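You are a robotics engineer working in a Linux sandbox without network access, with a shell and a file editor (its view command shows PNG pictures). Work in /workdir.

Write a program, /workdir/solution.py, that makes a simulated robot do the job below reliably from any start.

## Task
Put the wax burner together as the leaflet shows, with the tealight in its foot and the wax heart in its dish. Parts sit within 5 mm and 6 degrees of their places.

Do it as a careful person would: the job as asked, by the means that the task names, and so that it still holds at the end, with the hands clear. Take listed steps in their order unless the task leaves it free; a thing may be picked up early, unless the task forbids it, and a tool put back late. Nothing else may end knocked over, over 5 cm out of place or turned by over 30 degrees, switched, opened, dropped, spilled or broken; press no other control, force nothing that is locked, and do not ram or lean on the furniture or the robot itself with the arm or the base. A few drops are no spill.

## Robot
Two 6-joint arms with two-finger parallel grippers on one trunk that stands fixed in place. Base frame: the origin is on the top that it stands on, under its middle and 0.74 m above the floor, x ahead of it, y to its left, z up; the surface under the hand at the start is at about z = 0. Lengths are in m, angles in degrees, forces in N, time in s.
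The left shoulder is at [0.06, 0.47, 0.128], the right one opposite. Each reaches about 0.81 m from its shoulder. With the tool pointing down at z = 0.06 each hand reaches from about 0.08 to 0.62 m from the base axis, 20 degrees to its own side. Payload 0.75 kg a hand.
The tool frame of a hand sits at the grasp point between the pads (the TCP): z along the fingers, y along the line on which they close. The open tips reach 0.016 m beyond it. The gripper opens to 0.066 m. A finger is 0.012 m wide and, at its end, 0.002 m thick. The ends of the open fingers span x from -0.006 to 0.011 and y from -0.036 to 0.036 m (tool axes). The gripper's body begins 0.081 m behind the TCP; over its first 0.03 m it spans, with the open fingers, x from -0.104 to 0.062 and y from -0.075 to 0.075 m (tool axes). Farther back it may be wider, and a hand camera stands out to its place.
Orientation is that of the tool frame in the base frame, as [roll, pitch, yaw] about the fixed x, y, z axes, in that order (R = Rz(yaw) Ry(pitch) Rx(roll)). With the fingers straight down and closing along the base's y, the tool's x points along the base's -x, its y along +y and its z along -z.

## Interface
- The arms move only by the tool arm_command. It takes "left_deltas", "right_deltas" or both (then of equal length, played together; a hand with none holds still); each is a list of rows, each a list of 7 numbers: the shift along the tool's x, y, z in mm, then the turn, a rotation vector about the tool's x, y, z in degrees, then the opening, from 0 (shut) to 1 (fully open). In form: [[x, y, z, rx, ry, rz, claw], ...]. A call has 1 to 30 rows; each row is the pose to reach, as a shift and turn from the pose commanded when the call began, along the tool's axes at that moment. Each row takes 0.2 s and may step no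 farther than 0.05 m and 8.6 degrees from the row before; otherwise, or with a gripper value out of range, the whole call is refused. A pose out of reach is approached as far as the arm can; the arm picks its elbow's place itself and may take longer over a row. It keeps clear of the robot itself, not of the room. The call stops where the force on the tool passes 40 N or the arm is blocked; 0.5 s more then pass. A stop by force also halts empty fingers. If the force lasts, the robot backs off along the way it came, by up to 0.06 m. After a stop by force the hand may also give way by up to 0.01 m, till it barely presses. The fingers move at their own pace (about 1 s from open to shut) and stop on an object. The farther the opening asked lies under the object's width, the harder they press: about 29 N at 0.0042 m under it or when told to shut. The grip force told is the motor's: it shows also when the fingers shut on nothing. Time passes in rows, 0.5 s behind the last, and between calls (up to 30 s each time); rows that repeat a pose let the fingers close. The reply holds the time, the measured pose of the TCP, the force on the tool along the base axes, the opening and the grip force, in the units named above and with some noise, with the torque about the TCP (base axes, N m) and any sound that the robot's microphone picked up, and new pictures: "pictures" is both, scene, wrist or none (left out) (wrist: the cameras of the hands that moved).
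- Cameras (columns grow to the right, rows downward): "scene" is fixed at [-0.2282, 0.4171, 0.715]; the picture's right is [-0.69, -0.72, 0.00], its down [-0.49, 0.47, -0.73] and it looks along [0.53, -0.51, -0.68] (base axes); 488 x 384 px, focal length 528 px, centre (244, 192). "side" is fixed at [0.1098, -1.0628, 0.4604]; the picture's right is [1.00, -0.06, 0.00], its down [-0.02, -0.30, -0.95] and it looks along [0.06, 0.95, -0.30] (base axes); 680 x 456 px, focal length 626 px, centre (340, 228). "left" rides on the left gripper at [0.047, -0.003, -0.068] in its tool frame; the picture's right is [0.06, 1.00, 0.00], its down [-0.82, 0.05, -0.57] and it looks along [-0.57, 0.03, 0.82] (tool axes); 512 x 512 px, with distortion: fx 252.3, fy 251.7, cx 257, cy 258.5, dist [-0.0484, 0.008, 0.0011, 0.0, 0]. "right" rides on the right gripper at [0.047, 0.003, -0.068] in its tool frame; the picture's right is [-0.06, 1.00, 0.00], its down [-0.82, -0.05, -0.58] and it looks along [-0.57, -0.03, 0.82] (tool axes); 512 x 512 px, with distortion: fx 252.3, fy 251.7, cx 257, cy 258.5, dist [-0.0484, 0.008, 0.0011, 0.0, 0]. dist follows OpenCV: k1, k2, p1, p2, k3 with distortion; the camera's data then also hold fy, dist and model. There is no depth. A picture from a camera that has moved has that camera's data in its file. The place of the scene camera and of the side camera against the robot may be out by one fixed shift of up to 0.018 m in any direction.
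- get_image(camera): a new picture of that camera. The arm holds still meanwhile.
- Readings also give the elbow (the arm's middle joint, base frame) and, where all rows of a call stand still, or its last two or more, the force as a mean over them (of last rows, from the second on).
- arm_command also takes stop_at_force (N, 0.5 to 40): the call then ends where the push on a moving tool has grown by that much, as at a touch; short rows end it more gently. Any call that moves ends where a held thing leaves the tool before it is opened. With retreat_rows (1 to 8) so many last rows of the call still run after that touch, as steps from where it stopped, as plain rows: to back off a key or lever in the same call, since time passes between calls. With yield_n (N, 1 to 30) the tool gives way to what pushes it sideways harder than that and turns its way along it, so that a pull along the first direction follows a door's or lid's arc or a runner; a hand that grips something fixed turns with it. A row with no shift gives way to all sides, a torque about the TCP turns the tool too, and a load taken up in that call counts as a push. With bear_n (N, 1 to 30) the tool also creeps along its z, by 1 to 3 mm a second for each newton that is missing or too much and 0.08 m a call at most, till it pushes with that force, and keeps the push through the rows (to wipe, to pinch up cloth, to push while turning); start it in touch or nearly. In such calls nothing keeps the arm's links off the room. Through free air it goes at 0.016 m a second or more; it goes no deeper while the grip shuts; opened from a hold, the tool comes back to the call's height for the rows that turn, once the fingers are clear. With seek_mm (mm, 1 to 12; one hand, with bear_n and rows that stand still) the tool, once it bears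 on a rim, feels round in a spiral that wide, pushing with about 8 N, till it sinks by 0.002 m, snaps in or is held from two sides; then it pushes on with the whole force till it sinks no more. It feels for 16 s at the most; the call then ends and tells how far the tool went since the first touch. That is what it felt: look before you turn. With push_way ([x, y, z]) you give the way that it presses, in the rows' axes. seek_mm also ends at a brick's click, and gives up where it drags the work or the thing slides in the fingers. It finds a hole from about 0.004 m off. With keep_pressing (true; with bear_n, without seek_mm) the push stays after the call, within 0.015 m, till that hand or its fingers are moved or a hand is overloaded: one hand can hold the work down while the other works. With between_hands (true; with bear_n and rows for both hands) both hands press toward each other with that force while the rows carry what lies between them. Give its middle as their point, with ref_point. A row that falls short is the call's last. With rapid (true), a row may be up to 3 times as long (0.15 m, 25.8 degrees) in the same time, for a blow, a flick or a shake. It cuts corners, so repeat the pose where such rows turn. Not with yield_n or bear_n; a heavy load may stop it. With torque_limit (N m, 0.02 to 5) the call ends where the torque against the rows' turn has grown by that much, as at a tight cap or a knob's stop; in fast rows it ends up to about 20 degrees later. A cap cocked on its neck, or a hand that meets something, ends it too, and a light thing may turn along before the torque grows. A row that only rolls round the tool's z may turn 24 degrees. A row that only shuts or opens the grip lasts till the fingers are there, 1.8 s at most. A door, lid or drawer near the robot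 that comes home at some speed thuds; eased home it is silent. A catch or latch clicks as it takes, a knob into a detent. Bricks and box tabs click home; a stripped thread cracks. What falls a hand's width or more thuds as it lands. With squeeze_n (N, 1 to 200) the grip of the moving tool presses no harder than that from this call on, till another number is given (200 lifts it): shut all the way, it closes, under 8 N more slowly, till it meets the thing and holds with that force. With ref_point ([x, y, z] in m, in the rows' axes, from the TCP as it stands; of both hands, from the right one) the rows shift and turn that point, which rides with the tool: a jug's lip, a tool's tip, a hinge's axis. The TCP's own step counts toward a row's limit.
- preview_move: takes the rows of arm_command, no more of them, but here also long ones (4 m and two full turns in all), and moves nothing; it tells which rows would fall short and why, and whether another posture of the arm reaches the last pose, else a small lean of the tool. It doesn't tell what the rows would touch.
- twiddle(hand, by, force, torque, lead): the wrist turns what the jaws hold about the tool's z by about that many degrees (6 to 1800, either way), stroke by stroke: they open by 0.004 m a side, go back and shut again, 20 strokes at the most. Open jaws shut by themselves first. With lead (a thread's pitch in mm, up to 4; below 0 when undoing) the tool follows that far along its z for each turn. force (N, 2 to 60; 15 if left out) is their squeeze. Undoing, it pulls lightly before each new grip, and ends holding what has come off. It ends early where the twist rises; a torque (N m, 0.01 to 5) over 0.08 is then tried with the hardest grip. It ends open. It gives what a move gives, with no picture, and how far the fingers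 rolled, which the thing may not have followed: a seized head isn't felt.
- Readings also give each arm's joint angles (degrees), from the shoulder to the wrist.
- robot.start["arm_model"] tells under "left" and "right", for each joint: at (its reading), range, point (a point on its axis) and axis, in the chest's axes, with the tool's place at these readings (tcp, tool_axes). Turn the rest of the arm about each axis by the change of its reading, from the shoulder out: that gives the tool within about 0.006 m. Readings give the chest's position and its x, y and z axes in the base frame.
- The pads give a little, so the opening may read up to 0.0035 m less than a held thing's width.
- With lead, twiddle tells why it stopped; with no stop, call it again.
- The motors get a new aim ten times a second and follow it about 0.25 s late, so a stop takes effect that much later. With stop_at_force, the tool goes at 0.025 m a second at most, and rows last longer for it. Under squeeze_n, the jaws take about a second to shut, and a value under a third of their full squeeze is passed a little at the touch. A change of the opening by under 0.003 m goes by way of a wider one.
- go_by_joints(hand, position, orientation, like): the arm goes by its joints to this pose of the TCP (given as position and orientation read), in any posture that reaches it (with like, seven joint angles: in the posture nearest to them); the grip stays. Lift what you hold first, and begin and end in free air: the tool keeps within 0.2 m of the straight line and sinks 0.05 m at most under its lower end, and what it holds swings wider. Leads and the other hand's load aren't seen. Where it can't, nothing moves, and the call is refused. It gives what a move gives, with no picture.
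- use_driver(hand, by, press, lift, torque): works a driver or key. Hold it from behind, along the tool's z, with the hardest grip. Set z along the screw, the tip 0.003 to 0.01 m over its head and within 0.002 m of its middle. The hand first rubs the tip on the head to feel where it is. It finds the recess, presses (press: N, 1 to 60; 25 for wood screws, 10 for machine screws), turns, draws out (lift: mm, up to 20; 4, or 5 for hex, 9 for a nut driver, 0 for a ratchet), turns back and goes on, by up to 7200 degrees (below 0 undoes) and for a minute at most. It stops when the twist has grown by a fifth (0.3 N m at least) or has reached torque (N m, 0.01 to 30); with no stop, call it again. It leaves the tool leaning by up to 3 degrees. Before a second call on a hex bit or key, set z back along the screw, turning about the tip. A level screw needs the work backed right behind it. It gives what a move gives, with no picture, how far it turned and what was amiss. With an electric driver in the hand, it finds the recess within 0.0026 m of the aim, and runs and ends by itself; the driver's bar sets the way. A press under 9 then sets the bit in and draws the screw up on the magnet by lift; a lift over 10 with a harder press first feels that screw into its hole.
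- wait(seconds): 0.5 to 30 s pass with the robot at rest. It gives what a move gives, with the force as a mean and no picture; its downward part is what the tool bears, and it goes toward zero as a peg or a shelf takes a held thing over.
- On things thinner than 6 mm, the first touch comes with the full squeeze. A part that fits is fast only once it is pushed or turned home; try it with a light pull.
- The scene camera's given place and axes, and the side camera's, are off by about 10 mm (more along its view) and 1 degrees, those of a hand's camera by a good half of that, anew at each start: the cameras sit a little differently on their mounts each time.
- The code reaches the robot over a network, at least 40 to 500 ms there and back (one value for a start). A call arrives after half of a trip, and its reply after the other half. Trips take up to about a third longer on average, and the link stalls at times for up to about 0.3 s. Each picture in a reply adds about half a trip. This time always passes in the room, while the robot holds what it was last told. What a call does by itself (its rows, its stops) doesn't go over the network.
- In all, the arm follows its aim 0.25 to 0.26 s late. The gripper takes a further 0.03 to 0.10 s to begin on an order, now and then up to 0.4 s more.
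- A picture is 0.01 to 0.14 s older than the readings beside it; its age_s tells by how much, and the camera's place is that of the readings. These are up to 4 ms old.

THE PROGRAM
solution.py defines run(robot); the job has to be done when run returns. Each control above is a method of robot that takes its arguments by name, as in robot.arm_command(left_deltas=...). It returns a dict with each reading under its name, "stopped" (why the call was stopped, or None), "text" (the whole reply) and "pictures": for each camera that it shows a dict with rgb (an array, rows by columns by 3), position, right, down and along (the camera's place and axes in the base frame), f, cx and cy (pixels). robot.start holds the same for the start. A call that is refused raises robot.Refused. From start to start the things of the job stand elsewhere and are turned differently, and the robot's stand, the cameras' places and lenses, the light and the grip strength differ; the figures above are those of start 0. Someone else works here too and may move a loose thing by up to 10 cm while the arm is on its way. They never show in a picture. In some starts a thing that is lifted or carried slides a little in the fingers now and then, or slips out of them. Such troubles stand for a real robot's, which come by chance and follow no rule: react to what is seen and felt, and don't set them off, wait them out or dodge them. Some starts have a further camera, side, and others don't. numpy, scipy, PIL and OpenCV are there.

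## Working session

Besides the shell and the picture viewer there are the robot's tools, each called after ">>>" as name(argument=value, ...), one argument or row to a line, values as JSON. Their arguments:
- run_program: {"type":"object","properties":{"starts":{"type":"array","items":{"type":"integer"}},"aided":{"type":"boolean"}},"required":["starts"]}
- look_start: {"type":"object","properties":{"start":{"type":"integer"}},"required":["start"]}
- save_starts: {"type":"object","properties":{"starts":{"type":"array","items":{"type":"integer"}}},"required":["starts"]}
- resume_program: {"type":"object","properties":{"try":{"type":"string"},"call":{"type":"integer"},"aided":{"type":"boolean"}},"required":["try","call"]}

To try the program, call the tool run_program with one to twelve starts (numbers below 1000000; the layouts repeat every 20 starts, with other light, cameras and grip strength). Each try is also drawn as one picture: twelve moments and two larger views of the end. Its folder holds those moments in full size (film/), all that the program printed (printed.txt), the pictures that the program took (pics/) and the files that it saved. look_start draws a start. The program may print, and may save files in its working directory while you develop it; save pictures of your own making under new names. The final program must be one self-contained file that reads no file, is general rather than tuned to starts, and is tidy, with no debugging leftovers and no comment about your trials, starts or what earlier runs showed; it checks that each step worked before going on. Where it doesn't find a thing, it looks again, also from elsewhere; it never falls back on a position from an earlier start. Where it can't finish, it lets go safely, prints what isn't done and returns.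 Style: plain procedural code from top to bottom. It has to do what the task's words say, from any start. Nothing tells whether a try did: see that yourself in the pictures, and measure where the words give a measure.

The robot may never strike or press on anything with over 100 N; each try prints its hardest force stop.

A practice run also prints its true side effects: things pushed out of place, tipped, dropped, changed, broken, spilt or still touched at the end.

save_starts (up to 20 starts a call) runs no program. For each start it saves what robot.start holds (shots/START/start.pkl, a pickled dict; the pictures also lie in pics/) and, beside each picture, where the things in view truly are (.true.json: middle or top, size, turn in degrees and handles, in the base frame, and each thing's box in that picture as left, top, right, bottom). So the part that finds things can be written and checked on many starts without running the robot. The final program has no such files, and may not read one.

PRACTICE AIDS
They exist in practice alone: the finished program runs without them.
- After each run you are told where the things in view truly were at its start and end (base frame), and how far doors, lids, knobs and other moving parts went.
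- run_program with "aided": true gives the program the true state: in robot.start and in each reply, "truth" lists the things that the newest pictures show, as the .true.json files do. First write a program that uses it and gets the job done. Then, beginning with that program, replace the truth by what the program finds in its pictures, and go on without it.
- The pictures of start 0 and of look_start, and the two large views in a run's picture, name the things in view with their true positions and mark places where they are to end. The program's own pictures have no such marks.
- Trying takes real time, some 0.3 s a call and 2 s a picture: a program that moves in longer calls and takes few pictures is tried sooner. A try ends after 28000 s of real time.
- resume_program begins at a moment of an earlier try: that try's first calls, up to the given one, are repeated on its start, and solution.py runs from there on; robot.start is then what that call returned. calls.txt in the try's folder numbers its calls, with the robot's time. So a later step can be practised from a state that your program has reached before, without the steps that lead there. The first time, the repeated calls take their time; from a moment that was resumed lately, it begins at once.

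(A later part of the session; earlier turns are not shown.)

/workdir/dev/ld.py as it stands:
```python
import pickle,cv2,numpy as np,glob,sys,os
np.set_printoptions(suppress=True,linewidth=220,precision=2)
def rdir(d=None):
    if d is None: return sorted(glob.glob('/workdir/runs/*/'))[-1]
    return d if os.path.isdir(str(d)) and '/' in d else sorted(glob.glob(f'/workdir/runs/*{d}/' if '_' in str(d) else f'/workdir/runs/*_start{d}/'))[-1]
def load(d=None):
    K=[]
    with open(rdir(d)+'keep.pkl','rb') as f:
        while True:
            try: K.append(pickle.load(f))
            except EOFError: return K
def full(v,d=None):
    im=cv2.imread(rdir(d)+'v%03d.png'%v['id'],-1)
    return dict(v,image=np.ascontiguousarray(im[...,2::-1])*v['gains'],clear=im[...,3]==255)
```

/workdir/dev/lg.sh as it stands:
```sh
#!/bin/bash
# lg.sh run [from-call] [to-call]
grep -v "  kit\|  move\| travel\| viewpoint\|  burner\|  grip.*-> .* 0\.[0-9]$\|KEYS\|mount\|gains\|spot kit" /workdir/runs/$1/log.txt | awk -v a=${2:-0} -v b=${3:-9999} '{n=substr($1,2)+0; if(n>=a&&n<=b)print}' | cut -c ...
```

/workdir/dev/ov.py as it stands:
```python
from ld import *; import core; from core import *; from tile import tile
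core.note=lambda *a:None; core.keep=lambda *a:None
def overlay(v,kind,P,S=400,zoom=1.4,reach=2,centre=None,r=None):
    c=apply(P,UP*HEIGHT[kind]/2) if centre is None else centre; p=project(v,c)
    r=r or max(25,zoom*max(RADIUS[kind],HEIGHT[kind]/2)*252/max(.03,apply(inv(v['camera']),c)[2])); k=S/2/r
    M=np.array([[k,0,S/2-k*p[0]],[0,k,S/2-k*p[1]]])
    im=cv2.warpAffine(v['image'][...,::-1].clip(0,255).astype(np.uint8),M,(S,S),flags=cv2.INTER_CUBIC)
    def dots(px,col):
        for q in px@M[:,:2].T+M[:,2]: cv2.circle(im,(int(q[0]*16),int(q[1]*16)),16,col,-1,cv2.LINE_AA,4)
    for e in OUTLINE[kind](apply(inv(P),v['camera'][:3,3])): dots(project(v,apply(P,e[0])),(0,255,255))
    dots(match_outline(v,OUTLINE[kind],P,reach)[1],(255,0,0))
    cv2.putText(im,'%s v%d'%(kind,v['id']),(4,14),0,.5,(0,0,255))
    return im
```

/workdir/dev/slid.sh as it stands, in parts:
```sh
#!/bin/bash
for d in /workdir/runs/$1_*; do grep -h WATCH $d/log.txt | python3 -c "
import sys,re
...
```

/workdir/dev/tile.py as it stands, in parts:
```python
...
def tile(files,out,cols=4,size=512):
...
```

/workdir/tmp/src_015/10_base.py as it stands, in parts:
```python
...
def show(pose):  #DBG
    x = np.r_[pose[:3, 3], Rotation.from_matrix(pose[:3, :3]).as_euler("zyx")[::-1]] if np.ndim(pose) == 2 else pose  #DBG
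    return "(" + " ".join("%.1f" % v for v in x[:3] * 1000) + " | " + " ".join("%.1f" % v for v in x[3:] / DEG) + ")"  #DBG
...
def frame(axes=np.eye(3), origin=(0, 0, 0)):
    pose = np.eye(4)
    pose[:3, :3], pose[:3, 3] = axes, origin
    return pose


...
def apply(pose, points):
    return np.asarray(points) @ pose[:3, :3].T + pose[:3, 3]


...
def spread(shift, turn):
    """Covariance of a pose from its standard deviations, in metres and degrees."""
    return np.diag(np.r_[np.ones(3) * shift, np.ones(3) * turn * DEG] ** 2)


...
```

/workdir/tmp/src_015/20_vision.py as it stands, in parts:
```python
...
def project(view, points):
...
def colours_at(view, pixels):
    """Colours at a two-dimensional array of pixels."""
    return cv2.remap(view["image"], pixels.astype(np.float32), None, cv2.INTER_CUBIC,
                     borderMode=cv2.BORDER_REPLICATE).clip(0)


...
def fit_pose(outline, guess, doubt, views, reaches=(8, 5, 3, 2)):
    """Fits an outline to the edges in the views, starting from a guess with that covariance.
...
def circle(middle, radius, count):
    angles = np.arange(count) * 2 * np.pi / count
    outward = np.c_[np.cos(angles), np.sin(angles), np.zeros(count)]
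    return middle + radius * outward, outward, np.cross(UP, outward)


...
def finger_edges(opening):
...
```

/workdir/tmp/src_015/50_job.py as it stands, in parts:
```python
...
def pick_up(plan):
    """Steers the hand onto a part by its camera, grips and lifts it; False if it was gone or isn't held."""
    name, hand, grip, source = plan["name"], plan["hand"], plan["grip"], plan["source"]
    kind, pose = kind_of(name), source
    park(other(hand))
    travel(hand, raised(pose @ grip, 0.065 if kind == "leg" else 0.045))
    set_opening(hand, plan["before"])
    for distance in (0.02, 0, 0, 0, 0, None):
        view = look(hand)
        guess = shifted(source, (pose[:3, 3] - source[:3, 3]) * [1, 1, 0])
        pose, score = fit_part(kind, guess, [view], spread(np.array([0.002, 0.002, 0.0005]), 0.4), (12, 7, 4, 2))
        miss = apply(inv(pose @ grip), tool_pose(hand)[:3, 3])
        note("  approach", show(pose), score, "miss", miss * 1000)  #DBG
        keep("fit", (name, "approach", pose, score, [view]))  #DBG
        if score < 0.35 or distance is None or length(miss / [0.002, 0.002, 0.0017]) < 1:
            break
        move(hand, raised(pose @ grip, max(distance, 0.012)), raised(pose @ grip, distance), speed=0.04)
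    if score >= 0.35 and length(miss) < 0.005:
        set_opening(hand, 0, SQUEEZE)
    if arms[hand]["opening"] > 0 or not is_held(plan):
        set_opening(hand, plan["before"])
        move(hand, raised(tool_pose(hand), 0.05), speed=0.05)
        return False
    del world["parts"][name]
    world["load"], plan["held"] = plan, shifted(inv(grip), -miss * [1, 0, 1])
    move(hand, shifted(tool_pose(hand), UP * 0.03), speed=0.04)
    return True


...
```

View /workdir/tmp/t.png

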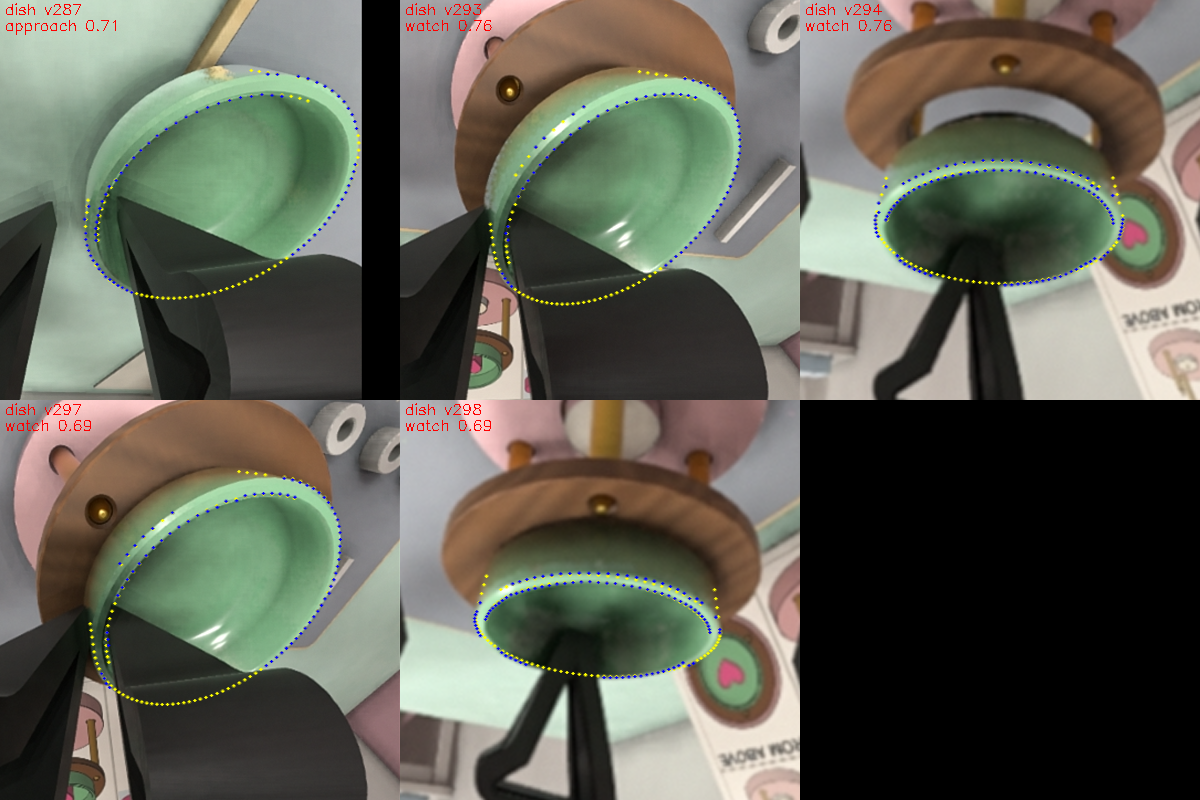

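```bash
cd /workdir/dev && cat > gr.py <<'E'
# gr.py kind runglob : grips, misses, widths, first watch
import glob,re,sys
for d in sorted(glob.glob('../runs/%s_*'%sys.argv[2])):
    plan=None; out=None
    for l in open(d+'/log.txt'):
        if 'PLAN' in l or 'END' in l:
            if out: print(*out); out=None
            plan=l if sys.argv[1] in l else None
        if plan and 'approach' in l: ap=l
        if plan and 'grip' in l and ' 0.0 ->' in l:
            g=re.search(r'grip \((.*?)\)',plan)[1]
            out=[d[8:].replace('start',''),g[g.index('|')+2:].rsplit(' ',1)[0],' '.join(ap[ap.index('miss')+5:].split()),l[l.index('->'):].strip()]
        if out and 'WATCH' in l and len(out)==4: out.append(l[l.index('slid')+5:].strip())
        if out and 'PECK' in l and len(sys.argv)>3: out.append(' '.join(re.search(r'felt (.*) gap',l)[1].split()))
E
python3 gr.py dish '01[45]'; python3 gr.py tealight '01[45]' p | sed 's/([^)]*) w [0-9.]*//' | cut -c1-190
```

```text
014_1 174.0 0.0 [ 0.33 -0.14 0.36] -> 3.8 21.3 (0.5 0.4 0.7 | -1.0 -2.0 -1.1) w 3.8
014_14 -174.0 10.0 [ 0.27 -0.49 0.3 ] -> 2.1 18.8 (-2.9 -0.7 -5.1 | 0.2 1.5 -0.0) w 2.2
014_16 174.0 10.0 [-0.1 -0.66 -1.04] -> 3.9 18.0 (0.4 -2.4 1.4 | -0.5 -0.9 0.0) w 3.9
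014_17 174.0 10.0 [-0.81 0.69 -0.18] -> 2.5 20.6 (-0.6 2.8 0.7 | -0.5 -1.9 1.1) w 2.5
014_18 -174.0 0.0 [ 0.13 -0.89 -0.32] -> 2.5 25.8 (1.9 2.7 1.3 | 1.2 1.4 0.0) w 2.5
014_19 -174.0 0.0 [-1.3 0.16 -0.43] -> 4.2 22.0 (0.5 2.0 1.1 | 0.8 1.1 -0.0) w 4.1
014_4 -174.0 0.0 [0.05 0.47 0.39] -> 3.7 20.0 (0.8 1.2 1.6 | 0.4 0.7 -0.0) w 3.7
014_9 -174.0 0.0 [ 0.98 -0.28 0.1 ] -> 2.4 20.8 (0.5 0.9 0.5 | 0.6 0.9 2.3) w 2.6
015_20 -174.0 10.0 [ 1.35 0.89 -0.33] -> 2.5 18.7 (-0.0 0.7 0.3 | 1.0 1.1 -0.0) w 2.5
015_22 -174.0 10.0 [-0.05 -0.09 -1.55] -> 6.9 19.0
015_22 -174.0 10.0 [-0.59 -0.02 -1.41] -> 6.8 23.8 (4.7 -6.3 -10.4 | -10.1 -6.7 -2.5) w 5.2
015_23 174.0 0.0 [-0.22 0.76 0.99] -> 2.5 19.9 (-0.3 1.9 0.7 | 0.1 -1.8 -0.0) w 2.5
015_25 -174.0 0.0 [-0.56 0.18 0.05] -> 2.4 20.2 (0.0 0.5 1.3 | 0.6 1.2 -0.0) w 2.4
015_26 -174.0 10.0 [ 0.58 0.05 -0.35] -> 2.3 20.7 (-2.2 -3.5 0.9 | -0.0 1.6 -0.0) w 2.3
015_27 174.0 0.0 [-1.11 0.28 -0.59] -> 2.7 18.1
015_27 174.0 0.0 [-1.18 -0.26 -0.59] -> 2.3 17.8 (0.4 0.2 1.4 | -0.4 -1.5 -0.0) w 2.3
015_28 -174.0 0.0 [ 0.13 0.15 -0.9 ] -> 3.1 18.3 (-2.7 -3.1 2.1 | -0.1 2.7 -0.0) w 3.1
015_30 -174.0 10.0 [-0.9 -0.78 -0.61] -> 3.2 20.3 (-2.5 -0.7 0.8 | 0.8 0.9 -0.0) w 3.2
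015_31 -174.0 0.0 [-0.5 0.08 -1.07] -> 4.1 19.8 (-0.1 0.2 1.4 | -0.3 1.3 -0.0) w 4.1
015_33 -174.0 10.0 [ 0.06 1.26 -0.27] -> 8.7 19.0
015_33 -174.0 10.0 [0.31 1.01 1.15] -> 10.3 14.8
015_33 -174.0 10.0 [-0.1 0.15 -0.28] -> 7.6 20.7
015_33 -174.0 10.0 [ 0.45 0.17 -0.51] -> 6.8 22.5 (5.2 -6.0 -8.0 | -9.0 -2.6 0.0) w 5.7
015_34 -174.0 10.0 [-0.73 -0.32 -0.73] -> 2.5 19.6 (-2.5 -1.4 1.2 | 1.0 0.5 0.0) w 2.5
015_35 -174.0 0.0 [-0.31 0.39 -1.12] -> 3.5 20.0 (0.5 1.8 0.7 | 0.1 0.8 -0.0) w 3.5
014_1 -180.0 0.0 [0.34 0.68 1.49] -> 36.6 20.8  [ 0.39 -0.31 1.92]
014_14 -180.0 10.0 [-0.71 1.5 0.45] -> 36.9 18.1  [-0.07 -0.4 2.97]
014_16 -180.0 10.0 [ 0.2 0.54 -0.07] -> 36.7 18.0  [-0.37 0.12 4.37] [-0.59 0.11 3.95] [-0.24 0.36 4.23]
014_17 -180.0 0.0 [0.92 0.7 0.47] -> 36.9 17.7  [ 0.46 -0.55 1.74]
014_18 -180.0 0.0 [ 1.27 0.24 -0.21] -> 36.7 17.1  [0.08 1.32 1.7 ]
014_19 -180.0 0.0 [ 0.01 -0.4 -1.13] -> 36.5 18.3  [-0.35 0.35 0.65]
014_4 -180.0 0.0 [ 1.29 -0.08 -1.19] -> 36.8 18.5  [0.04 0.37 4.32] [-0.18 -0.44 2.03]
014_9 -180.0 0.0 [ 0.44 0.47 -0.25] -> 36.5 20.4  [0.85 0.01 1.22]
015_20 -180.0 10.0 [-0.26 0.06 -0.64] -> 36.9 17.9  [0.1 0.42 4.52]
015_20 -180.0 10.0 [-0.15 0.61 -1.03] -> 36.6 18.5  [-0.04 0.32 4.88] [-0.37 0.23 2.29]
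015_22 -180.0 0.0 [-0.28 0.13 0.96] -> 36.7 17.2  [-0.02 -0.56 4.96] [ 0.48 -0.16 3.45]
015_23 -180.0 10.0 [ 0.06 1.05 -0.53] -> 36.6 17.8  [ 0.39 -0.8 4.91] [-0.31 0. 4.25]
015_25 -180.0 0.0 [-0.07 -0.43 -0.58] -> 37.0 18.1  [-0.62 0.26 1.92] [-0.19 -0.58 5.65] [-0.17 -0.04 4.59] [-0.18 0.16 1.68]
015_26 -180.0 10.0 [ 0.18 -0.39 -0.59] -> 36.6 21.2  [-0.03 0.45 1.67]
015_27 -180.0 -30.0 [-0.13 -0.25 0.03] -> 36.6 16.6  [0.05 0.86 2.4 ]
015_28 -180.0 -30.0 [-1.06 0.22 -1.15] -> 36.7 17.7  [1.24 1.03 4.28] [1.36 0.22 4.16]
015_30 -180.0 10.0 [0.68 0.15 0.41] -> 36.5 19.2  [-0.16 1.34 5.2 ] [ 0.24 -1.64 5.29] [-0.25 0.49 3.82] [-0.01 -0.34 4.18] [ 0.38 -0.18 3.17]
015_31 -180.0 0.0 [-0.61 0.74 -0.58] -> 36.8 18.1  [-0.23 0.31 2.27]
015_33 -180.0 0.0 [-1.15 0.5 0.32] -> 36.8 16.5  [ 0.16 -0.28 4.12] [-0.02 0.4 1.76]
015_34 -180.0 10.0 [ 0.92 -0.13 0.63] -> 36.8 18.1  [ 0.21 -0.02 3.5 ]
015_35 -180.0 0.0 [-0.65 -0.5 -0.41] -> 36.8 17.4  [0.02 0.39 2.17]
```

```bash
cd /workdir/dev && W=150 ./lg.sh 015_start22 275 | grep -v "approach\|brass"; W=150 ./lg.sh 015_start31 290 | grep -v "approach\|brass"; cat > seat.py <<'E'
import glob,re,sys,numpy as np
R={}
for d in sorted(glob.glob('../runs/%s_*'%sys.argv[1])):
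    yaw=np.nan
    for l in open(d+'/log.txt'):
        m=re.search(r'TRUE large.*yaw (\S+)',l)
        if m: yaw=float(m[1])+90
        m=re.search(r'SEATED\? (\w+).*\[(.*)\] (\S+) (\S+)',l)
        if m: R.setdefault(m[1],[]).append([*map(float,m[2].split()),float(m[3]),float(m[4]),yaw])
for k,v in R.items():
    v=np.array(v); print(k,len(v),'mean',v[:,:3].mean(0).round(1),'dist top',np.sort(np.linalg.norm(v[:,:3],axis=1))[-3:].round(1),'tilt top',np.sort(v[:,3])[-3:])
print('heart measured/true turn',[(round(a,1),b) for *_,a,b in R['heart']])
E
python3 seat.py '01[45]'
```

```text
[277]    TRUE green wax dish [ -1  -1 116] yaw 110.0 tilt 0
[279]    TRUE green wax dish [ -1   0 116] yaw 110.0 tilt 0
[282]   grip right 0.0 -> 30.3 19.4
[287]    TRUE large pink wax heart [  0  -4 152] yaw -89.0 tilt 1
[288]    TRUE large pink wax heart [  1  -4 152] yaw -89.0 tilt 1
[288]   WATCH heart [ 1.53 -2.52 37.  ] 2.16 -2.62 score 0.89 slid (3.7 -1.5 -0.3 | -1.0 -1.9 -2.6) w 30.3
[297]    TRUE large pink wax heart [ -57 -241   17] yaw -90.0 tilt 0
[299] INSPECT heart (-57.7 -241.1 9.0 | 1.7 1.6 1.4) 0.94
[304] PLAN heart right 3.03 grip (1.4 -4.7 22.9 | -164.9 13.2 130.2) take (-55.6 -246.4 31.7 | -162.9 11.3 129.3) put (0.9 -4.4 129.9 | -164.8 13.2 13
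[319]   grip right 0.0 -> 29.7 18.2
[324]    TRUE large pink wax heart [  0  -4 149] yaw -90.0 tilt 3
[325]   WATCH heart [ 0.98 -4.29 34.09] 4.28 -3.47 score 0.85 slid (1.7 -4.6 0.9 | -3.5 -1.5 -3.1) w 29.4
[328]    TRUE large pink wax heart [ -1  -1 115] yaw -86.0 tilt 2
[329]   WATCH heart [ 0.81 -0.53 -0.09] 2.15 1.54 score 0.89 slid (0.9 -0.0 -0.5 | 1.2 -2.0 1.7) w 29.4
[329]   PECK heart 0 True felt [-0.07 -0.51  0.38] gap 2.78
[335]    TRUE large pink wax heart [  0  -1 115] yaw -86.0 tilt 0
[337] INSPECT heart (-0.0 -1.4 106.8 | 1.5 -0.3 4.6) 0.88
[337] SEATED? heart [ 0.03 -1.85 -0.19] 1.51 3.79
[338] END ['tealight', 'leg 1', 'leg 2', 'leg 3', 'ring', 'dish', 'heart'] 1001.6
[291]    TRUE large pink wax heart [  1   1 155] yaw -101.0 tilt 2
[292]   WATCH heart [ 4.27  1.26 38.  ] 12.36 -8.41 score 0.71 slid (4.3 1.1 -3.9 | 3.9 -11.8 -7.0) w 33.2
[295]    TRUE large pink wax heart [ -1   1 118] yaw -93.0 tilt 11
[296]   WATCH heart [-0.04  0.09  1.07] 0.7 -1.24 score 0.94 slid (-0.2 -0.0 0.7 | -0.6 0.2 -0.8) w 33.2
[296]   PECK heart 0 True felt [0.15 0.1  0.41] gap 3.15
[303]    TRUE large pink wax heart [ -2   0 115] yaw -93.0 tilt 0
[305] INSPECT heart (-1.5 -0.5 108.3 | 0.9 0.2 -3.5) 0.63
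[305] SEATED? heart [-2.48 -0.2   1.31] 0.87 -4.18
[306] END ['tealight', 'leg 1', 'leg 2', 'leg 3', 'ring', 'dish', 'heart'] 903.8
tealight 21 mean [ 0.2  0.2 -0.4] dist top [1.4 1.5 2.7] tilt top [2.13 2.15 9.55]
leg 60 mean [0.2 0.  0.3] dist top [0.9 0.9 0.9] tilt top [0.33 0.35 0.38]
ring 20 mean [ 0.1 -0.1 -0.8] dist top [1.3 1.6 1.7] tilt top [0.52 0.66 1.58]
dish 20 mean [-0.  -0.4  1.4] dist top [2.  2.2 2.2] tilt top [0.74 0.84 2.53]
heart 19 mean [-0.6  0.3  0. ] dist top [1.7 1.9 2.8] tilt top [2.67 2.69 3.03]
heart measured/true turn [(-0.3, -1.0), (-0.6, 0.0), (1.1, 0.0), (-2.5, -3.0), (0.4, 0.0), (1.3, 1.0), (1.3, 1.0), (-0.4, 0.0), (3.8, 4.0), (0.6, 1.0), (0.5, 1.0), (0.8, 1.0), (0.4, 1.0), (1.1, 1.0), (1.1, 2.0), (-4.2, -3.0), (-1.8, -2.0), (1.4, 1.0), (0.9, 0.0)]
```

```bash
cd /workdir/dev && grep -h "  burner" ../runs/01[45]_*/log.txt | python3 -c "
import sys,re,numpy as np
R=[]
for l in sys.stdin:
    a=re.findall(r'\[([^\]]*)\]',l); c=np.array(a[1].split(),float); s=np.array(a[2].split(),float); R.append((max(np.minimum(c/60,s/.25)),a[0],c,s))
R.sort(key=lambda r:r[0]); print(len(R)); [print(*r[1:]) for r in R[:12]]
"; python3 gr.py heart '01[45]' | cut -c1-130; python3 - <<'E'
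from ov import *
ims=[]
for d,cs in (('015_start22',(288,325)),('015_start31',(292,296))):
  for c,n,t in load(d):
    if n=='fit' and c in cs and t[1]=='watch':
        ims.append(overlay(full(t[4][0],d),'heart',t[2],330,1.5))
tile(ims,'../tmp/t.png',4,330)
E
```

```text
475
305 [88. 97.] [0.13 0.15]
270 [107.  83.] [0.16 0.13]
260 [102.  66.] [0.16 0.1 ]
250 [113. 112.] [0.17 0.17]
304 [122. 126.] [0.19 0.19]
250 [125.  96.] [0.19 0.15]
225 [127. 125.] [0.19 0.19]
306 [127.  90.] [0.19 0.13]
265 [127. 101.] [0.19 0.15]
223 [130. 124.] [0.2  0.18]
218 [135. 105.] [0.2  0.16]
242 [132. 108.] [0.2  0.16]
014_1 180.0 0.0 [ 0.48 0.38 -0.33] -> 34.1 20.6 (1.0 0.3 1.9 | 0.9 -3.5 0.9) w 34.1
014_16 -180.0 -30.0 [-1.23 -0.01 0.07] -> 34.2 19.2
014_16 -172.5 6.7 [ 0.76 -0.04 -1.43] -> 30.4 17.6 (-0.4 -1.3 1.3 | -3.7 3.1 -3.3) w 30.3
014_17 -156.8 19.5 [-1.54 -0.04 -0.01] -> 30.2 18.6
014_17 180.0 -0.0 [ 0.14 0.54 -0.96] -> 30.2 19.6 (-0.6 -1.7 -2.4 | -2.6 -0.0 -2.4) w 30.1
014_18 -180.0 -15.0 [-0.1 -0.84 -0.86] -> 34.2 17.2 (0.9 0.9 0.7 | 1.7 -4.2 -5.6) w 33.8
014_19 -180.0 40.0 [1.34 0.7 0.65] -> 34.3 17.8 (-0.3 0.2 -0.4 | 0.2 -0.7 0.0) w 34.3
014_4 -180.0 40.0 [ 0.81 0.53 -0.14] -> 33.8 19.1 (-0.0 -0.3 -0.2 | 0.8 1.1 3.8) w 33.8
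014_9 180.0 -20.0 [ 0.43 0.22 -0.01] -> 34.4 21.4
014_9 172.5 -6.7 [ 0.24 -0.16 -0.55] -> 30.3 21.3 (1.0 0.9 0.6 | 0.8 1.2 -0.9) w 30.3
015_20 180.0 0.0 [ 0.63 -0.21 -0.5 ] -> 34.3 17.6 (0.1 0.0 0.6 | 1.4 -0.3 0.4) w 34.3
015_22 -164.9 13.2 [-0.51 0.04 -2.95] -> 30.3 19.4 (3.7 -1.5 -0.3 | -1.0 -1.9 -2.6) w 30.3
015_22 -164.9 13.2 [-2.91 0.91 -3.34] -> 29.7 18.2 (1.7 -4.6 0.9 | -3.5 -1.5 -3.1) w 29.4
015_23 -172.5 6.7 [ 0.18 0.25 -0.52] -> 30.7 17.8 (0.4 -0.0 -0.0 | -0.0 -0.4 -0.2) w 30.7
015_25 -180.0 0.0 [ 1.01 0.29 -0.95] -> 30.5 17.5 (0.3 -1.1 0.7 | -4.4 1.8 -1.7) w 30.5
015_26 -172.5 6.7 [ 0.61 -0.19 -0.68] -> 30.3 20.3 (0.2 -0.3 1.0 | 0.0 -0.5 -1.0) w 30.3
015_27 -180.0 0.0 [-0.87 0.24 -0.94] -> 30.3 17.0 (0.0 -0.5 0.4 | -1.9 2.1 -1.1) w 30.3
015_28 -172.5 6.7 [-0.77 -0.55 0.33] -> 30.4 17.9 (0.3 -0.0 2.3 | -0.9 0.4 -0.7) w 30.4
015_30 -164.9 13.2 [-0.18 -0.44 -0.86] -> 30.4 18.2 (0.4 -0.1 0.2 | -0.1 0.3 -0.8) w 30.4
015_31 180.0 -0.0 [-0.45 0.86 -0.95] -> 30.3 19.2 (0.9 -0.8 0.6 | -0.1 -1.6 2.2) w 30.3
015_31 -180.0 0.0 [ 0.9 0.49 -0.73] -> 34.0 19.2 (4.3 1.1 -3.9 | 3.9 -11.8 -7.0) w 33.2
015_33 180.0 -0.0 [-1.56 -1.39 2.29] -> 30.5 16.0 (-0.6 -1.3 -2.2 | -1.3 0.1 -1.0) w 30.4
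015_34 -180.0 20.0 [-0.78 0.76 0.81] -> 33.9 19.7 (-0.4 -0.2 0.6 | -0.2 1.0 0.6) w 33.9
015_35 168.7 10.0 [ 0.08 -0. -0.27] -> 30.5 17.6 (0.0 0.3 1.3 | 2.6 0.7 -0.1) w 30.5
```

View /workdir/tmp/t.png

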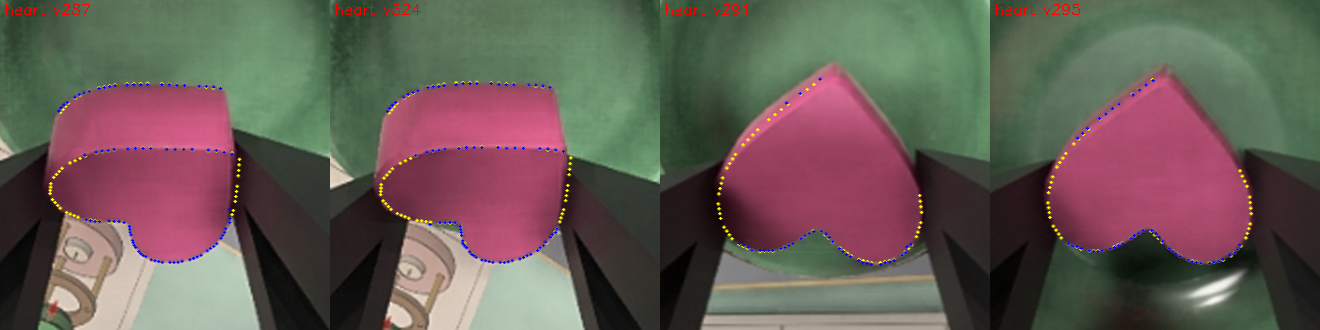

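```bash
cd /workdir/dev && grep -H "mount" ../runs/01[45]_*/log.txt | sed 's/.*runs.//; s/.log.txt//; s/start//; s/mount //; s/ | -0.0 0.0 0.0//' | awk '{printf "%s%s", $0, (NR%2? "  ":"\n")}' | sed 's/01[45]_[0-9]*:\[[0-9]*\] right//' | cut -c1-200; awk '{n=substr($1,2)+0; if(n>=268&&n<=283)print}' ../runs/015_start22/log.txt | grep -v TRUE | cut -c1-160
```

```text
014_1:[6] left (5.4 -3.8 -7.1) (-5.7 4.5 7.2 | -0.3 0.3 0.3) [0.99]   (3.2 2.7 -1.3) (-3.3 -3.2 1.2 | 0.2 -0.2 -0.5) [1.]
014_14:[5] left (-1.6 -4.9 2.7) (2.0 3.6 -4.0 | 0.1 -0.0 -0.4) [0.97]   (3.2 -1.8 -8.8) (-3.3 1.2 8.1 | 0.4 0.1 -0.1) [1.]
014_16:[6] left (-7.0 -0.1 13.4) (7.1 -1.1 -13.2 | -0.1 0.1 -0.3) [0.96]   (5.9 -4.7 -7.1) (-5.4 4.7 4.5 | -0.4 0.2 0.3) [1.]
014_17:[6] left (-10.3 -1.4 7.5) (10.5 0.7 -9.0 | 0.3 -0.1 -0.4) [0.95]   (7.6 7.5 -5.3) (-7.2 -7.0 5.5 | 0.6 0.3 0.7) [0.97]
014_18:[5] left (-0.8 -8.0 -3.9) (0.3 7.8 5.9 | -0.1 0.1 -0.3) [0.96]   (-7.4 2.1 5.9) (7.4 -2.2 -5.5 | 0.5 0.2 0.1) [1.]
014_19:[5] left (6.8 -0.9 -6.2) (-5.7 0.5 3.1 | 0.2 0.4 0.0) [0.93]   (-5.6 -6.9 6.8) (4.7 5.7 -4.0 | 0.2 0.1 -0.6) [1.]
014_4:[5] left (-2.0 1.1 -1.4) (1.6 -0.9 1.8 | -0.2 -0.3 -0.1) [0.96]   (4.6 -0.2 -0.4) (-5.2 0.9 1.7 | 0.1 0.2 0.0) [0.99]
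014_9:[6] left (-1.0 -3.4 -0.6) (1.7 3.2 -2.3 | 0.0 0.1 -0.7) [0.96]   (-0.9 0.9 -0.6) (1.6 -1.0 -2.2 | -0.1 0.3 -0.1) [1.]
015_20:[5] left (-6.5 -4.6 -0.7) (7.7 4.6 -3.2 | -0.1 -0.1 -0.3) [1.]   (0.4 -8.0 3.6) (-0.9 8.3 -3.4 | -0.3 -0.3 0.3) [1.]
015_22:[6] left (4.5 9.7 -4.6) (-4.0 -8.8 4.5 | -0.3 0.1 0.2) [0.99]   (3.4 -0.3 -1.3) (-2.9 0.1 -0.2 | 0.2 0.1 -0.5) [0.76]
015_23:[6] left (3.3 3.8 9.5) (-4.4 -3.8 -6.2 | -0.4 0.3 -0.5) [1.]   (-1.7 -2.1 6.1) (1.6 3.3 -5.5 | -0.0 -0.0 0.6) [1.]
015_25:[5] left (-4.6 2.8 7.6) (3.6 -2.6 -6.0 | -0.2 0.2 -0.2) [1.]   (0.8 2.5 -3.0) (-0.1 -2.2 1.9 | 0.1 0.2 0.1) [1.]
015_26:[5] left (-4.5 -0.2 -3.2) (5.3 -0.6 0.5 | -0.1 0.4 -0.4) [0.99]   (-2.0 2.4 6.1) (1.8 -2.2 -5.3 | 0.0 -0.1 0.0) [0.99]
015_27:[5] left (-0.8 -0.4 -0.6) (0.4 0.2 1.8 | -0.1 0.3 -0.6) [0.95]   (3.8 1.2 -4.6) (-3.9 -0.6 4.9 | 0.3 -0.5 0.2) [1.]
015_28:[5] left (-2.6 -0.3 1.9) (2.0 -0.8 0.1 | 0.0 0.4 -0.6) [1.]   (-0.2 -6.5 6.9) (-0.2 5.9 -6.7 | 0.1 0.3 -0.1) [1.]
015_30:[6] left (-9.5 -4.5 0.9) (8.6 4.0 1.2 | -0.4 0.2 -0.2) [1.]   (-0.9 0.9 -0.6) (2.0 -1.0 -3.4 | -0.0 0.1 0.4) [0.99]
015_31:[6] left (-2.9 5.7 -2.3) (3.5 -6.1 1.3 | 0.2 -0.2 -0.4) [0.97]   (10.6 -1.4 -3.6) (-10.5 1.1 3.6 | 0.6 0.1 -0.0) [1.]
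015_33:[5] left (1.5 -2.1 1.1) (-2.7 1.9 2.5 | -0.2 -0.0 -0.2) [0.99]   (1.6 -3.4 -6.3) (-1.6 3.4 5.5 | -0.0 -0.1 -0.4) [0.79]
015_34:[6] left (-0.3 -3.5 3.6) (-0.6 3.0 -1.2 | 0.0 -0.2 -0.4) [0.96]   (2.7 -4.8 5.3) (-2.7 5.2 -5.5 | 0.1 -0.4 0.4) [1.]
015_35:[5] left (3.6 3.8 -1.3) (-2.5 -4.4 -1.4 | 0.2 0.0 0.1) [1.]   (-8.6 -5.5 8.4) (8.4 5.2 -7.8 | -0.5 -0.0 0.3) [0.99]
[269]   move right (-96.1 -264.5 76.9 | 166.4 -12.4 -45.9) miss (-0.5 1.9 0.5 | 0.1 -0.2 -0.1) F [0.4, -1.1, -2.3] w 66.1
[270]   grip right 52.0 -> 52.2 0.0
[271]   kit right [56] [0.97] tool moved (0.1 1.3 -0.6 | 0.0 0.1 -0.0)
[271]   approach (-99.2 -274.8 8.7 | 0.7 -1.7 176.5) 0.95 miss [ -4.97  -2.57 -46.12]
[272]   move right (-98.8 -268.0 51.3 | 166.5 -12.5 -45.8) miss (0.1 1.6 0.9 | 0.3 -0.0 -0.1) F [0.6, 0.2, -0.5] w 52.2
[273]   kit right [43] [0.9] tool moved (-0.1 0.1 -0.1 | 0.0 0.0 -0.0)
[273]   approach (-99.4 -274.8 8.6 | 0.7 -1.6 176.8) 0.89 miss [ -2.23  -0.95 -20.98]
[274]   move right (-101.1 -270.4 31.5 | 166.4 -12.5 -46.1) miss (0.5 1.6 2.9 | 0.5 0.0 0.5) F [-1.4, -2.1, 6.4] w 51.9
[275]   kit right [32] [0.82] tool moved (0.0 -0.1 0.4 | 0.0 -0.0 -0.0)
[275]   approach (-99.3 -274.6 9.0 | 0.7 -1.4 176.6) 0.79 miss [ 0.18 -0.62 -3.24]
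[276]   move right (-101.0 -270.1 31.9 | 166.4 -12.7 -46.0) miss (0.2 0.9 3.0 | 0.2 0.2 -0.1) F [0.8, -1.1, 9.4] w 51.9
[277]   kit right [32] [0.82] tool moved (0.0 -0.0 0.0 | 0.0 0.0 -0.0)
[277]   approach (-99.3 -274.6 9.1 | 0.8 -1.4 176.3) 0.78 miss [-0.29 -0.52 -2.94]
[278]   move right (-100.9 -270.1 32.0 | 166.6 -12.8 -45.8) miss (0.5 0.5 2.9 | 0.2 0.1 0.2) F [-0.4, -2.8, 9.9] w 51.7
[279]   kit right [32] [0.82] tool moved (0.1 -0.0 0.0 | 0.0 0.0 -0.0)
[279]   approach (-99.2 -274.6 9.1 | 0.8 -1.4 176.3) 0.78 miss [-0.24  0.   -2.92]
[280]   move right (-100.8 -270.1 32.0 | 166.6 -12.8 -45.8) miss (0.2 0.4 2.9 | 0.2 0.0 0.0) F [-0.5, -4.2, 11.7] w 51.8
[281]   kit right [32] [0.82] tool moved (0.1 -0.0 0.0 | 0.0 0.0 -0.0)
[281]   approach (-99.3 -274.6 9.0 | 0.8 -1.4 176.6) 0.79 miss [-0.51  0.04 -2.95]
[282]   grip right 0.0 -> 30.3 19.4
[283]   move right (-99.9 -269.3 64.9 | 167.1 -12.8 -45.4) miss (0.1 -0.1 -1.6 | -0.1 -0.0 0.2) F [-1.1, -0.7, -1.2] w 30.3
[283]  travel right height 183.34 gap 21.67
```

```bash
cd /workdir/dev && export OMP_NUM_THREADS=1 && cat ov.py | head -30; cat > mt.py <<'E'
from ov import *; import glob,time
def firsts(d):
    seen={}
    for c,n,t in load(d):
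        if n=='view' and t[0]['hand'] not in seen: seen[t[0]['hand']]=t
    return seen
def cands(view,mount):
    edges = finger_edges(.066)
    points, outward = (np.vstack([edge[k] for edge in edges]) for k in (0, 1))
    shifts = np.mgrid[-20:21:1.5, -20:21:1.5, -36:46:3].reshape(3, -1).T / 1000 @ mount[:3, :3].T
    inner, outer = (np.log(colours_at(view, project(view, points + side * outward + shifts[:, None])).mean(-1) + 10) for side in (-0.0015, 0.0015))
    sc=np.clip(outer - inner, -0.7, 0.7).sum(1)
    return edges,shifts,sc
if __name__=='__main__':
  ims=[]
  for d in ('015_start22','015_start33'):
    v,a=firsts(d)['right']; v=full(v,d); v.update(camera=a['mount'],clear=np.ones_like(v['clear']))
    edges,shifts,sc=cands(v,a['mount'])
    for k,i in enumerate(np.argsort(-sc)[:8]):
        f,_,_,s=fit_pose(lambda e:edges,frame(origin=shifts[i]),spread(.01,.4),[v]); print(d,sc[i].round(1),show(f),s.round(2))
        if k==0:
            im=cv2.resize((255*(v['image']/255).clip(0,1)**.6).astype(np.uint8)[...,::-1],None,fx=2,fy=2,interpolation=cv2.INTER_CUBIC)
            for e in edges:
                for p in project(v,apply(f,e[0])): cv2.circle(im,tuple(np.round(p*2+.5).astype(int)),1,(0,0,255),-1)
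            ims.append(im[480:800])
  cv2.imwrite('../tmp/t.png',np.vstack(ims))
E
python3 mt.py
```

```text
from ld import *; import core; from core import *; from tile import tile
core.note=lambda *a:None; core.keep=lambda *a:None
def overlay(v,kind,P,S=400,zoom=1.4,reach=2,centre=None,r=None):
    c=apply(P,UP*HEIGHT[kind]/2) if centre is None else centre; p=project(v,c)
    r=r or max(25,zoom*max(RADIUS[kind],HEIGHT[kind]/2)*252/max(.03,apply(inv(v['camera']),c)[2])); k=S/2/r
    M=np.array([[k,0,S/2-k*p[0]],[0,k,S/2-k*p[1]]])
    im=cv2.warpAffine(v['image'][...,::-1].clip(0,255).astype(np.uint8),M,(S,S),flags=cv2.INTER_CUBIC)
    def dots(px,col):
        for q in px@M[:,:2].T+M[:,2]: cv2.circle(im,(int(q[0]*16),int(q[1]*16)),16,col,-1,cv2.LINE_AA,4)
    for e in OUTLINE[kind](apply(inv(P),v['camera'][:3,3])): dots(project(v,apply(P,e[0])),(0,255,255))
    dots(match_outline(v,OUTLINE[kind],P,reach)[1],(255,0,0))
    cv2.putText(im,'%s v%d'%(kind,v['id']),(4,14),0,.5,(0,0,255))
    return im
015_start22 48.2 (0.2 -3.5 8.8 | -0.2 -0.1 -0.7) [0.96]
015_start22 44.1 (3.1 -0.1 -0.3 | -0.2 -0.1 0.5) [0.72]
015_start22 41.0 (0.2 -3.5 8.8 | -0.2 -0.1 -0.7) [0.96]
015_start22 40.7 (0.2 -3.5 8.8 | -0.2 -0.1 -0.7) [0.96]
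015_start22 40.6 (0.2 -3.5 8.8 | -0.2 -0.1 -0.7) [0.96]
015_start22 37.3 (0.2 -3.5 8.8 | -0.2 -0.1 -0.7) [0.96]
015_start22 37.1 (0.2 -3.5 8.8 | -0.2 -0.1 -0.7) [0.96]
015_start22 36.6 (0.2 -3.5 8.8 | -0.2 -0.1 -0.7) [0.96]
015_start33 43.7 (1.5 -3.4 -5.3 | 0.0 0.1 0.4) [0.79]
015_start33 41.6 (-1.1 -6.9 2.5 | 0.5 -0.1 -0.9) [1.]
015_start33 41.2 (-1.1 -6.9 2.5 | 0.5 -0.1 -0.9) [1.]
015_start33 40.3 (-1.1 -6.9 2.5 | 0.5 -0.1 -0.9) [1.]
015_start33 38.1 (1.5 -3.4 -5.3 | 0.0 0.1 0.4) [0.79]
015_start33 37.4 (-1.1 -6.9 2.5 | 0.5 -0.1 -0.9) [1.]
015_start33 36.6 (-1.1 -6.9 2.5 | 0.5 -0.1 -0.9) [1.]
015_start33 36.6 (-1.1 -6.9 2.5 | 0.5 -0.1 -0.9) [1.]
```

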